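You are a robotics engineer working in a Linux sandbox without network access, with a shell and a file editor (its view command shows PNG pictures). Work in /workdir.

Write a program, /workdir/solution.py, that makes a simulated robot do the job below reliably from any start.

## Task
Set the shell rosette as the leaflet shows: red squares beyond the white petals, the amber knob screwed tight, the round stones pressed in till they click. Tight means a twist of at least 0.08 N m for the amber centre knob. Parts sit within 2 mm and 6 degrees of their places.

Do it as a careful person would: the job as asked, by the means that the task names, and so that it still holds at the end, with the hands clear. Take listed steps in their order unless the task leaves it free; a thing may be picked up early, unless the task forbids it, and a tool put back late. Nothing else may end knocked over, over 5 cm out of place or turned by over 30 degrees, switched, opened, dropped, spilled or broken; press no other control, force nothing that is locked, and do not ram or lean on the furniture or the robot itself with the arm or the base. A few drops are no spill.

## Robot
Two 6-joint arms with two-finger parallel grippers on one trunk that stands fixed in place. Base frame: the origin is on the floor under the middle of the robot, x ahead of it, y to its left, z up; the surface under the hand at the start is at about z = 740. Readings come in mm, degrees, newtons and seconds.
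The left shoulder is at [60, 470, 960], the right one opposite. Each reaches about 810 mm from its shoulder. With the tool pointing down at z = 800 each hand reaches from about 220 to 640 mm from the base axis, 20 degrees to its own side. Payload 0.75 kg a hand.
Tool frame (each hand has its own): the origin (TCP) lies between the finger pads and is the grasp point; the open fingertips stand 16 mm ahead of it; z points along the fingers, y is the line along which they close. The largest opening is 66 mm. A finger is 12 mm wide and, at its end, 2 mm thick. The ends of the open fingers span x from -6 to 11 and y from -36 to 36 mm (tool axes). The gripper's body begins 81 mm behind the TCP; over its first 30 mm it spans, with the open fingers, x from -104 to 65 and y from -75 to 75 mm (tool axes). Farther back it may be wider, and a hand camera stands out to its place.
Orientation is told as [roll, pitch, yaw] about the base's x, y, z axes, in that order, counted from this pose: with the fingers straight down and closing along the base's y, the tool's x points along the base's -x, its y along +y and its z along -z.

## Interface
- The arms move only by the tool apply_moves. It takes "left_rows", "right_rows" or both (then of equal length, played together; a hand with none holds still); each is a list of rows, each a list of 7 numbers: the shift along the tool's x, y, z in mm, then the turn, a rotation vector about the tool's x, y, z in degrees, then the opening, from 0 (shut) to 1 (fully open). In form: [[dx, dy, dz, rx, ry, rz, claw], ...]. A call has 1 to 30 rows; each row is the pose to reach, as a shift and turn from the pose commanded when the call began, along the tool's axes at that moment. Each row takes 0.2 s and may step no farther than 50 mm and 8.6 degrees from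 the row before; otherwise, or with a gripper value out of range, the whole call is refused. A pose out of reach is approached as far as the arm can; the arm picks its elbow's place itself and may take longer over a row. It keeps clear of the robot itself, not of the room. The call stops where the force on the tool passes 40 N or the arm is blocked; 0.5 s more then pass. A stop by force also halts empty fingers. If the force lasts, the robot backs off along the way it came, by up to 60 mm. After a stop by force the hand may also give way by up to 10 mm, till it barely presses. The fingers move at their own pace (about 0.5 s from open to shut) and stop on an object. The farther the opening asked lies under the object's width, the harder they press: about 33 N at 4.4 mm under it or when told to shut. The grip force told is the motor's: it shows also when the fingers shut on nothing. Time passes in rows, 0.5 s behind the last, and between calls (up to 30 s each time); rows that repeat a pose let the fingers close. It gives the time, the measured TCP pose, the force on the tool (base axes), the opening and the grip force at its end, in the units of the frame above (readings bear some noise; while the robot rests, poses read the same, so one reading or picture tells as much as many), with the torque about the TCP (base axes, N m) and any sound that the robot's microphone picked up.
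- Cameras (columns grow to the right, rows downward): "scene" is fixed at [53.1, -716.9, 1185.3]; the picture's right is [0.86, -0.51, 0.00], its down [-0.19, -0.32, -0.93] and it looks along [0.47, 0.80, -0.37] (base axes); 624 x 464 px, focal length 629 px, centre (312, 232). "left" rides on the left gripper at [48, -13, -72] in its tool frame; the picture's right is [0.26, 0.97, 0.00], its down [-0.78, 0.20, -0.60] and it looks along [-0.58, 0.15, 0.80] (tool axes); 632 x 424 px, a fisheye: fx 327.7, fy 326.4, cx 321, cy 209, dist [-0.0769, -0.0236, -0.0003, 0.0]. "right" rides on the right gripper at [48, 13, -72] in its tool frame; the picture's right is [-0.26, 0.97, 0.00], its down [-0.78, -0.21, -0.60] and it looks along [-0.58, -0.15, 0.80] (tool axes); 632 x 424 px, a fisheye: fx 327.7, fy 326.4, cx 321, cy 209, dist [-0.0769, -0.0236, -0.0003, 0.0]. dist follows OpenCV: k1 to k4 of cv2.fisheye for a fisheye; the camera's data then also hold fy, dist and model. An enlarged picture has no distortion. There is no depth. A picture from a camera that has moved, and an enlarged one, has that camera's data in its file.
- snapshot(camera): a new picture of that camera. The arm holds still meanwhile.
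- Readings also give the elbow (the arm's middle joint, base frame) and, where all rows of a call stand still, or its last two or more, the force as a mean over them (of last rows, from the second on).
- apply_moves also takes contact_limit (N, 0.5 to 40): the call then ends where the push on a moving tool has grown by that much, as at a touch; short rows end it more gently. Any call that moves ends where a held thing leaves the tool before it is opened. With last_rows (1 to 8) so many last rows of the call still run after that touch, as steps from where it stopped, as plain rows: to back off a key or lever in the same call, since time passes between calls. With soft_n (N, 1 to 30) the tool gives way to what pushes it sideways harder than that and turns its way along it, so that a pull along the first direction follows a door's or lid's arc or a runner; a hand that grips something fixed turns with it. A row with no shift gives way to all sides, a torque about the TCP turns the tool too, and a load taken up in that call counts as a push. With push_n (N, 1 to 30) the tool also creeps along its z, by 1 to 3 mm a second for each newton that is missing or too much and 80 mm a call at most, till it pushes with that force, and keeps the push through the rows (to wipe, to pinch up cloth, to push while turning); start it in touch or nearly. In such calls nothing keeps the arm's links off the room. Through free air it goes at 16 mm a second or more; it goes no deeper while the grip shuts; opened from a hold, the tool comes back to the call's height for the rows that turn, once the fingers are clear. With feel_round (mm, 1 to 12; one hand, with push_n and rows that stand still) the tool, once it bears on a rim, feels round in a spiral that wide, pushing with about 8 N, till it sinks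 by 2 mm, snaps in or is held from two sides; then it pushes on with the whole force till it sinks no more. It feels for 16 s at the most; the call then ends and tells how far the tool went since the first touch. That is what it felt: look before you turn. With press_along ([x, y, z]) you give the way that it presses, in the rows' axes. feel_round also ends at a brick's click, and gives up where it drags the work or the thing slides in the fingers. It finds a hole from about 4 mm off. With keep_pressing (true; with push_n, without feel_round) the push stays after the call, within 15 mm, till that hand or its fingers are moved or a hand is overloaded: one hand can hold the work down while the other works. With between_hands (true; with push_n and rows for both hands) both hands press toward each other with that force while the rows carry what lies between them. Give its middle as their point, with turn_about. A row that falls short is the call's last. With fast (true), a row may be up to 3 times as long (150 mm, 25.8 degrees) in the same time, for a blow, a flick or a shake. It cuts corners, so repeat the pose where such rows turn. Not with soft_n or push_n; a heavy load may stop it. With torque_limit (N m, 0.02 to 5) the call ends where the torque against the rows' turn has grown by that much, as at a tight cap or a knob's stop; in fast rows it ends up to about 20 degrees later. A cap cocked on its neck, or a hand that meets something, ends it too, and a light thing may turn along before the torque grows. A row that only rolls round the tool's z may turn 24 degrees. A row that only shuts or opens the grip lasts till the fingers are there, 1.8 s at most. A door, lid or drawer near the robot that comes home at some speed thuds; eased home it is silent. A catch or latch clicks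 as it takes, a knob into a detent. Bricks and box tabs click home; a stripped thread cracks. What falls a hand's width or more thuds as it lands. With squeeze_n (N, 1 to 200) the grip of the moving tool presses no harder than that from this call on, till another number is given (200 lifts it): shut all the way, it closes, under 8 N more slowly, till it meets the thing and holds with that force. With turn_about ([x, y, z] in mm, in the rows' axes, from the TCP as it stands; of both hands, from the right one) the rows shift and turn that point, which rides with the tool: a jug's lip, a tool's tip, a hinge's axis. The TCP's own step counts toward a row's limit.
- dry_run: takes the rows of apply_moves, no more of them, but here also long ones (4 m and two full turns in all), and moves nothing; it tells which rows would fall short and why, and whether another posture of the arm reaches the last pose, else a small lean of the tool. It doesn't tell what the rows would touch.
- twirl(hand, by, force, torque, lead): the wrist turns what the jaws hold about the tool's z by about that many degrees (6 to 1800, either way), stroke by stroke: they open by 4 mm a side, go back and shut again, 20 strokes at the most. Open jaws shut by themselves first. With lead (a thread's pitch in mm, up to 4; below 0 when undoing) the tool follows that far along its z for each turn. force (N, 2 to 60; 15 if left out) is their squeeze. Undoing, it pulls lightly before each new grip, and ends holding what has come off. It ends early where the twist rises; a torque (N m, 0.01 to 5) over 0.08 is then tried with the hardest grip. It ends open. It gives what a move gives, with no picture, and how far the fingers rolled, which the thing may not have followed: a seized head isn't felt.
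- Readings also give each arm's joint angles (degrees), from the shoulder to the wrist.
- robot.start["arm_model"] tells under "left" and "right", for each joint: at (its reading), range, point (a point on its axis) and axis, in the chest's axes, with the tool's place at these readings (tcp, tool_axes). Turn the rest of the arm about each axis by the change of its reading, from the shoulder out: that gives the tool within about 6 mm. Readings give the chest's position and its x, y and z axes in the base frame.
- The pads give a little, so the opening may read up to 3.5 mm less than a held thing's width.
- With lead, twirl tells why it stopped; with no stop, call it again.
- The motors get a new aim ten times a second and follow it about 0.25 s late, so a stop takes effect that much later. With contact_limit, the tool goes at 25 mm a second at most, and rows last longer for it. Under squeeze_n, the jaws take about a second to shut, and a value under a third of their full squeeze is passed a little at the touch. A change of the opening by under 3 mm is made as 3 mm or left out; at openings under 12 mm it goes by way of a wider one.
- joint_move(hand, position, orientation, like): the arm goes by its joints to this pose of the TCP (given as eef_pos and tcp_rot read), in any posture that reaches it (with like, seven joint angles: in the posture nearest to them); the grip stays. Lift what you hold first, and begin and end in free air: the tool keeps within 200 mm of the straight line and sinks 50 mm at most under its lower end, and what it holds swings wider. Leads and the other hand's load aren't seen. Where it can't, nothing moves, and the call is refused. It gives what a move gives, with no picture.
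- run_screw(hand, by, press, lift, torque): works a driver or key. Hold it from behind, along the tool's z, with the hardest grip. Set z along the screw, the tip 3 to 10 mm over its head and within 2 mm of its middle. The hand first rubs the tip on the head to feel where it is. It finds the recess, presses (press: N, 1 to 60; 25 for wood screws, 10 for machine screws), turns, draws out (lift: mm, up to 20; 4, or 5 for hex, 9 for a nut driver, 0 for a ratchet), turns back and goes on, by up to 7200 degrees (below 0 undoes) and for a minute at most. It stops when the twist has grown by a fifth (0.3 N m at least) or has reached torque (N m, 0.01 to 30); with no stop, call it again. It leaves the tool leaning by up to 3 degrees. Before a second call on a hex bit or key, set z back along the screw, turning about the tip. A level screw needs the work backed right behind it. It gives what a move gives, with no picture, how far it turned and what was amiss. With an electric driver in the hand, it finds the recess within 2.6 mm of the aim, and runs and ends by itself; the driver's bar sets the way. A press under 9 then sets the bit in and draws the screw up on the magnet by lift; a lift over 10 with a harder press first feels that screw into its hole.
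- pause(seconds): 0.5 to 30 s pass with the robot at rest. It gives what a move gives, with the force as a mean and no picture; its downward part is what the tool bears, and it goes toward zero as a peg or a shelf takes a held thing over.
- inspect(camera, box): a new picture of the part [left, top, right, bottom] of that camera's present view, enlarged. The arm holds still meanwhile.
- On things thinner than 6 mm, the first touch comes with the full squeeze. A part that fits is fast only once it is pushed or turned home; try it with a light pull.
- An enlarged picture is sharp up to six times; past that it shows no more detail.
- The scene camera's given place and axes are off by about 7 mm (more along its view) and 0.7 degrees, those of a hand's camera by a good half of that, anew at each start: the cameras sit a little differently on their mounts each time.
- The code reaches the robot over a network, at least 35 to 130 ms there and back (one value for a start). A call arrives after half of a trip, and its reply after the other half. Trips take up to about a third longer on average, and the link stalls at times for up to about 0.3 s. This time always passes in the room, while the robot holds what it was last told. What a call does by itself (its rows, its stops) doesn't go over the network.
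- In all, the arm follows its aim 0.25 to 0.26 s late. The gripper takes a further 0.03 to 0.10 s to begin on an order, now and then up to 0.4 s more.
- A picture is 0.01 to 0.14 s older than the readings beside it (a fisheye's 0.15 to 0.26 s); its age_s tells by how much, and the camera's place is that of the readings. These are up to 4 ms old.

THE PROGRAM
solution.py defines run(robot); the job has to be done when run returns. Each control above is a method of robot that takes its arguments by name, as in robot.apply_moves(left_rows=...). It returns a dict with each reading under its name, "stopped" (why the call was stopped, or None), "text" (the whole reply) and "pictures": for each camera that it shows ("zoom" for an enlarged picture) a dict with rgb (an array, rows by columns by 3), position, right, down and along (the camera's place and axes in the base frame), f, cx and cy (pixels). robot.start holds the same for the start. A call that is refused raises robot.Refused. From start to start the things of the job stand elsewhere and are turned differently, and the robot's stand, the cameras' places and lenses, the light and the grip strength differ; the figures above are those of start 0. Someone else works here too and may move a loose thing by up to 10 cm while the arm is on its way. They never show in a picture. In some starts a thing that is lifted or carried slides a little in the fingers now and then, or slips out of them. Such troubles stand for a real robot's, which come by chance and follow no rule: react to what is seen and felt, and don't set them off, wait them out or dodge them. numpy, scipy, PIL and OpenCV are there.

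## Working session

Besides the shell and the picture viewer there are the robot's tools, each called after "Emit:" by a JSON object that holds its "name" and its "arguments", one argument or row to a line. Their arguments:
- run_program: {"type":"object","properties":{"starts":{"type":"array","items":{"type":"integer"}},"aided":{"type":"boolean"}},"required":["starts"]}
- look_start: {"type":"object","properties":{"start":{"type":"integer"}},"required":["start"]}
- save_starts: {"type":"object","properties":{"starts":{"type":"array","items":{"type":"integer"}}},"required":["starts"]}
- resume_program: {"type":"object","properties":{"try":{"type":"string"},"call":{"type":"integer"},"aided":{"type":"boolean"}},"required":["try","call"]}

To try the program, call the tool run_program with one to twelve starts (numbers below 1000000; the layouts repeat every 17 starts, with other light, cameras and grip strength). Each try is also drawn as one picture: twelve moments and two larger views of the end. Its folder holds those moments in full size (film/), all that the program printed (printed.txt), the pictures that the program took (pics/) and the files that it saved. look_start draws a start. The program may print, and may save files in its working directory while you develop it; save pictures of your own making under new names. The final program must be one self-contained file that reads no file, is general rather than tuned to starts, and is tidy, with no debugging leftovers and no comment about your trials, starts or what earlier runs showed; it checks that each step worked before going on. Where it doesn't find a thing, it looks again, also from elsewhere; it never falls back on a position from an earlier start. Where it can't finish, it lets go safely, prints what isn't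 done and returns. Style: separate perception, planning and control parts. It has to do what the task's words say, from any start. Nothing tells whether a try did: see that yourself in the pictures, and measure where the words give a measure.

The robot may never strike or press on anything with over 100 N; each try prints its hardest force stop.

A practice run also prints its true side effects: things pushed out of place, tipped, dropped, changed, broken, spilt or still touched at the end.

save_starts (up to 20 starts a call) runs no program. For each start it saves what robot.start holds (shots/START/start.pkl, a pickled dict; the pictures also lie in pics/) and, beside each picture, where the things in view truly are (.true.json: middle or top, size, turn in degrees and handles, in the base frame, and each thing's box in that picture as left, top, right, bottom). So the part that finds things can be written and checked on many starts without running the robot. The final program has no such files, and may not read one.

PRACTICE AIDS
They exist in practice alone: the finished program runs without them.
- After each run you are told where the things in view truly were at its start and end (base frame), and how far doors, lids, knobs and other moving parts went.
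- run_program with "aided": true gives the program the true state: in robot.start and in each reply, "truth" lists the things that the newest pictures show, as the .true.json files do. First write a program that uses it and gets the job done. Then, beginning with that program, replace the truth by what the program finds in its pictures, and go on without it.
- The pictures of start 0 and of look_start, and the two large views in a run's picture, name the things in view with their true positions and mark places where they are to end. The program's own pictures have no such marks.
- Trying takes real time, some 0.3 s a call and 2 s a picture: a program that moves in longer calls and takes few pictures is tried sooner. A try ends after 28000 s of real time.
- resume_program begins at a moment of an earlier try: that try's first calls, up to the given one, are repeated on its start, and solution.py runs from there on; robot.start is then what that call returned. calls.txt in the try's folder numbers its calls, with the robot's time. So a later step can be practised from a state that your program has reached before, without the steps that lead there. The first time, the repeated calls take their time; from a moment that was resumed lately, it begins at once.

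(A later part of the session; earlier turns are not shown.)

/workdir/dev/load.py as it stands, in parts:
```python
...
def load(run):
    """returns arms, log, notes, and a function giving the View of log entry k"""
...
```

View /workdir/tmp/a.png

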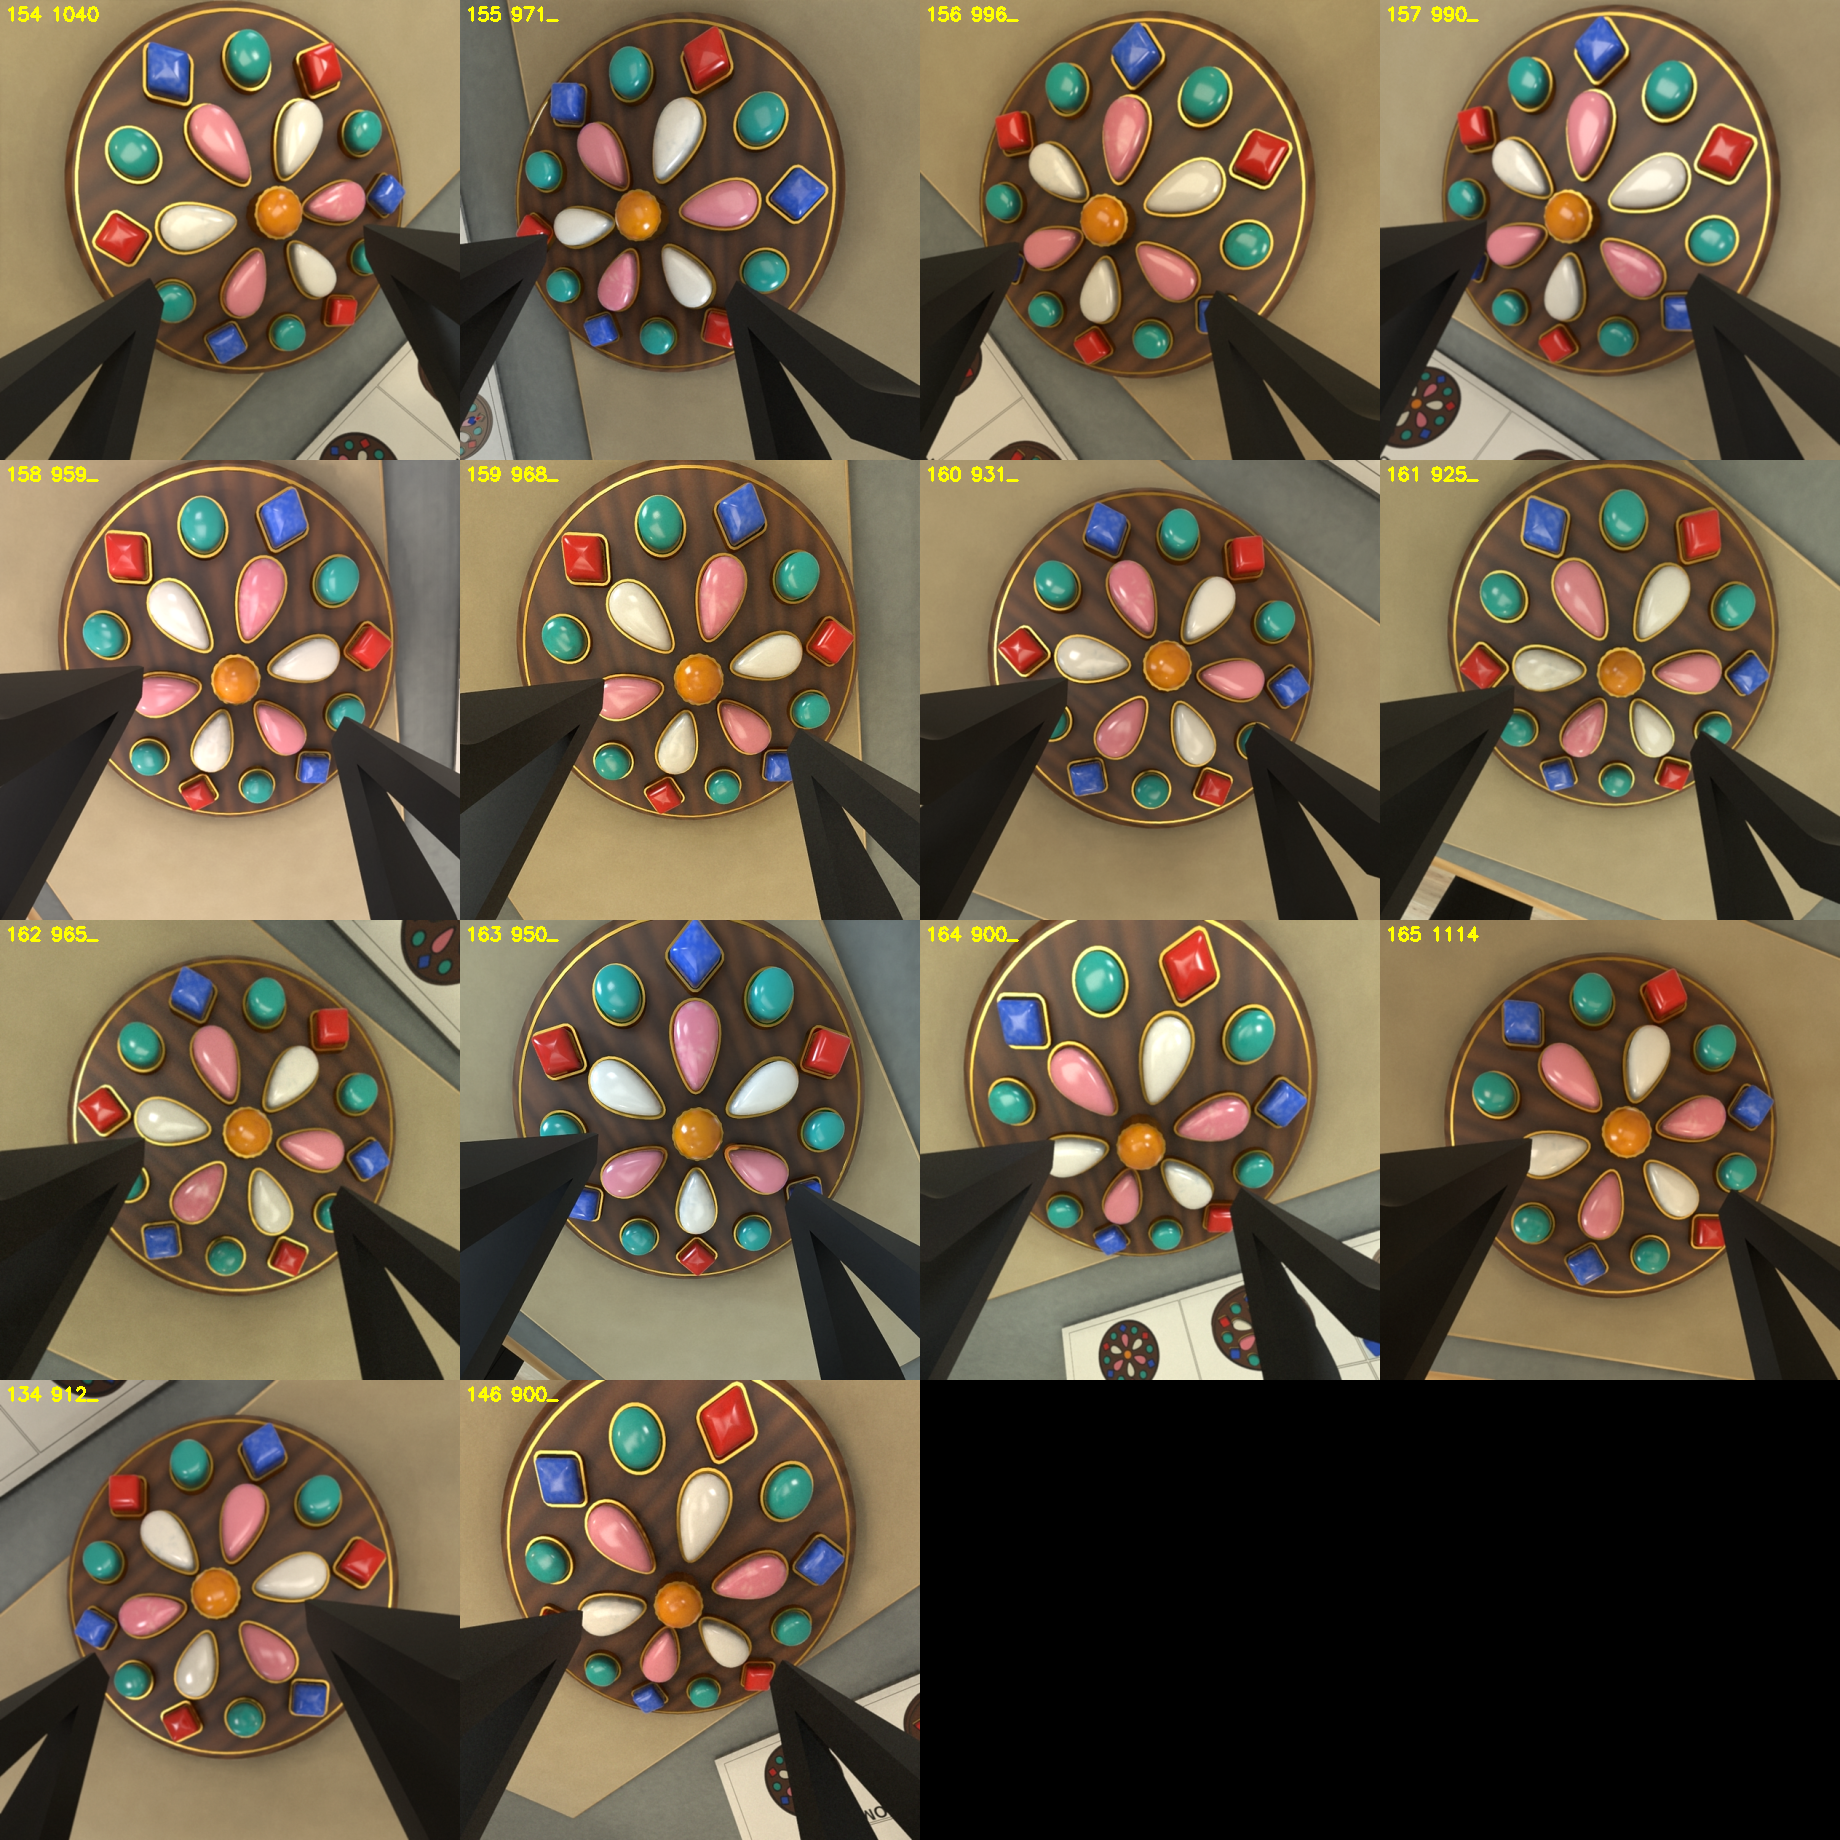

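View /workdir/tmp/b.png

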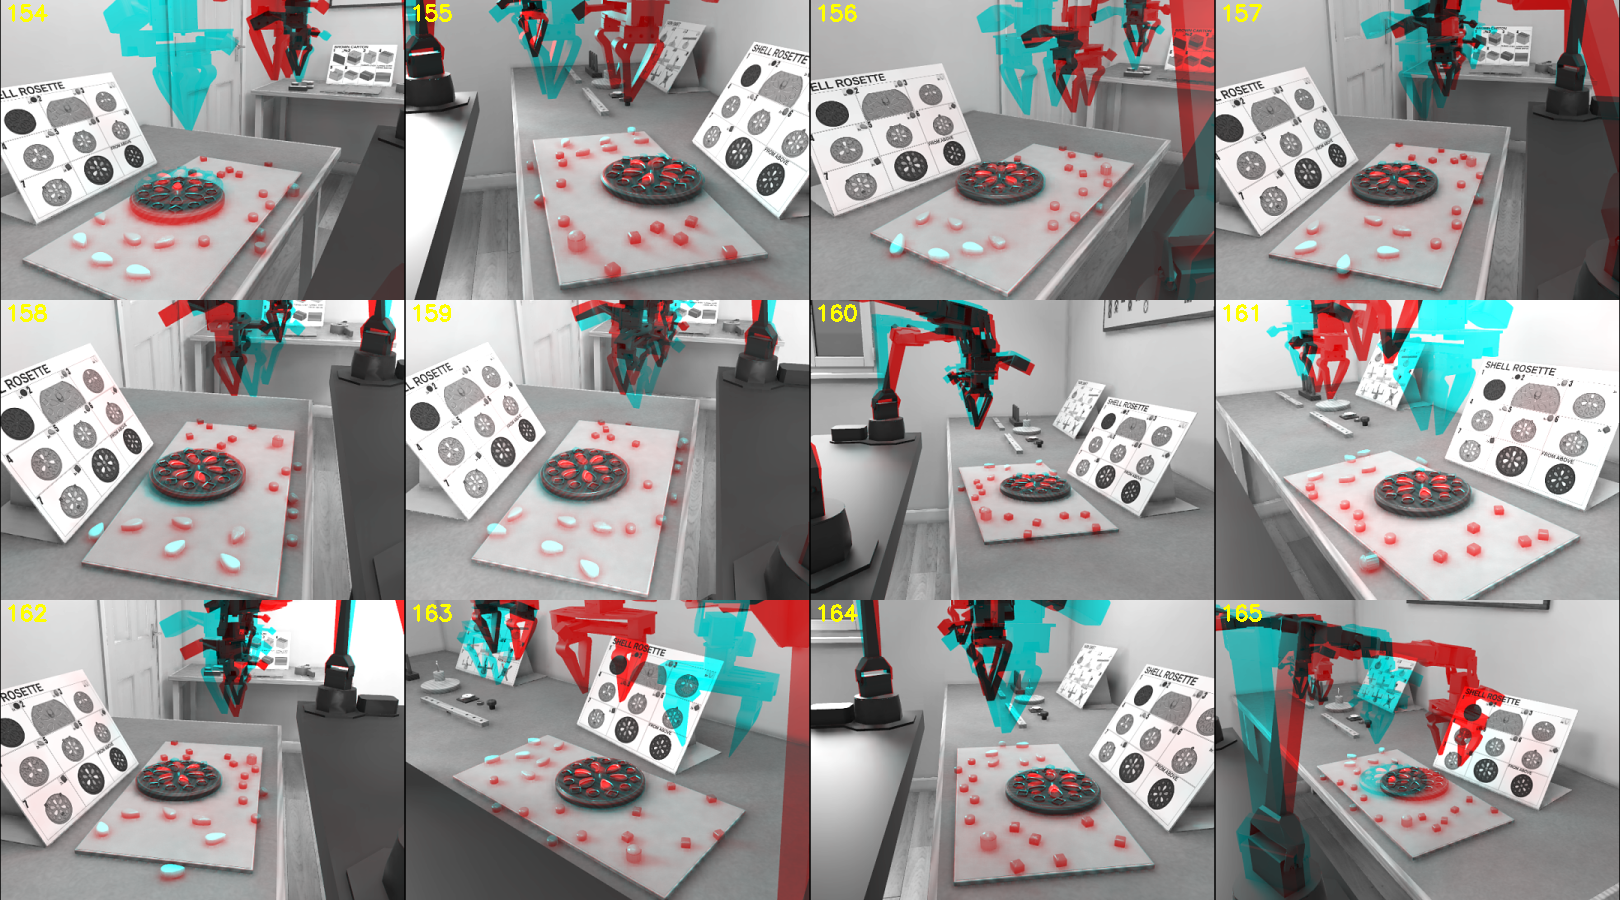

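```bash
cd /workdir && python3 - <<'E'
import glob,json,cv2,numpy as np
rows=[]
for s in (156,157,158):
    fs=sorted(glob.glob(f'/workdir/runs/050_start{s}/pics/*_zoom.png'),key=lambda f:int(f.split('/')[-1].split('_')[0]))
    J=[json.load(open(f[:-4]+'.json')) for f in fs]; N=[int(f.split('/')[-1].split('_')[0]) for f in fs]
    hits=[i for i,j in enumerate(J) if N[i]>128 and j['f']<300]
    print(s,[N[i] for i in hits])
    last=-9
    for i in hits:
        if i-last<3: continue
        last=i; row=[]
        for k in range(i-4,i+3):
            im=cv2.imread(fs[min(k,len(fs)-1)]); im=np.clip(im*(110/max(30,np.median(im[...,1])))**0.6,0,255).astype(np.uint8); im=cv2.resize(im,(260,260),interpolation=cv2.INTER_AREA)
            cv2.putText(im,f"{s}: {N[min(k,len(fs)-1)]}",(3,16),0,0.55,(0,255,255),2); row.append(im)
        rows.append(np.hstack(row))
cv2.imwrite('/workdir/tmp/a.png',np.vstack(rows[:7]))
E
md5sum solution.py runs/050_start165/solution.py; grep -n -E "open\(|pickle|imread|truth|^import|^from" solution.py
```

```text
156 [178, 402]
157 [453]
158 [379]
539310a857b7814765af364638762afe  solution.py
539310a857b7814765af364638762afe  runs/050_start165/solution.py
5:import itertools
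7:import cv2
8:import numpy as np
9:from scipy import ndimage, optimize
```

View /workdir/tmp/a.png

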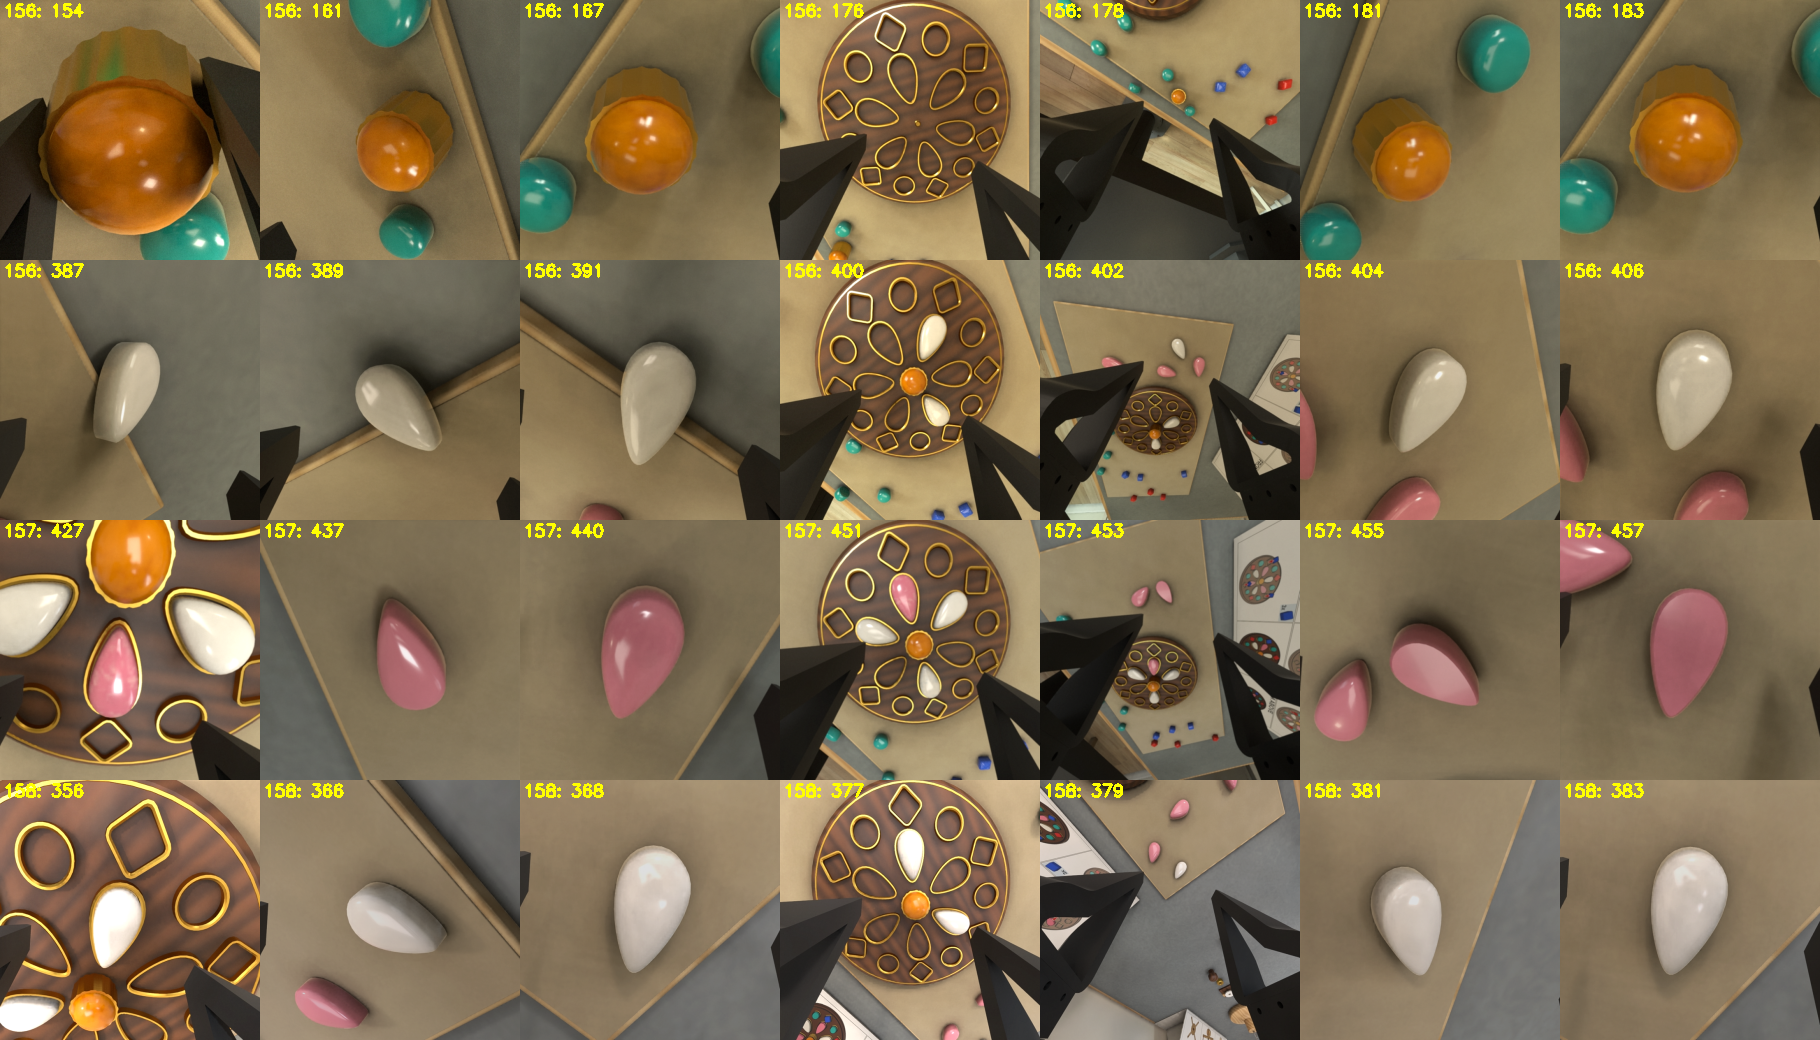

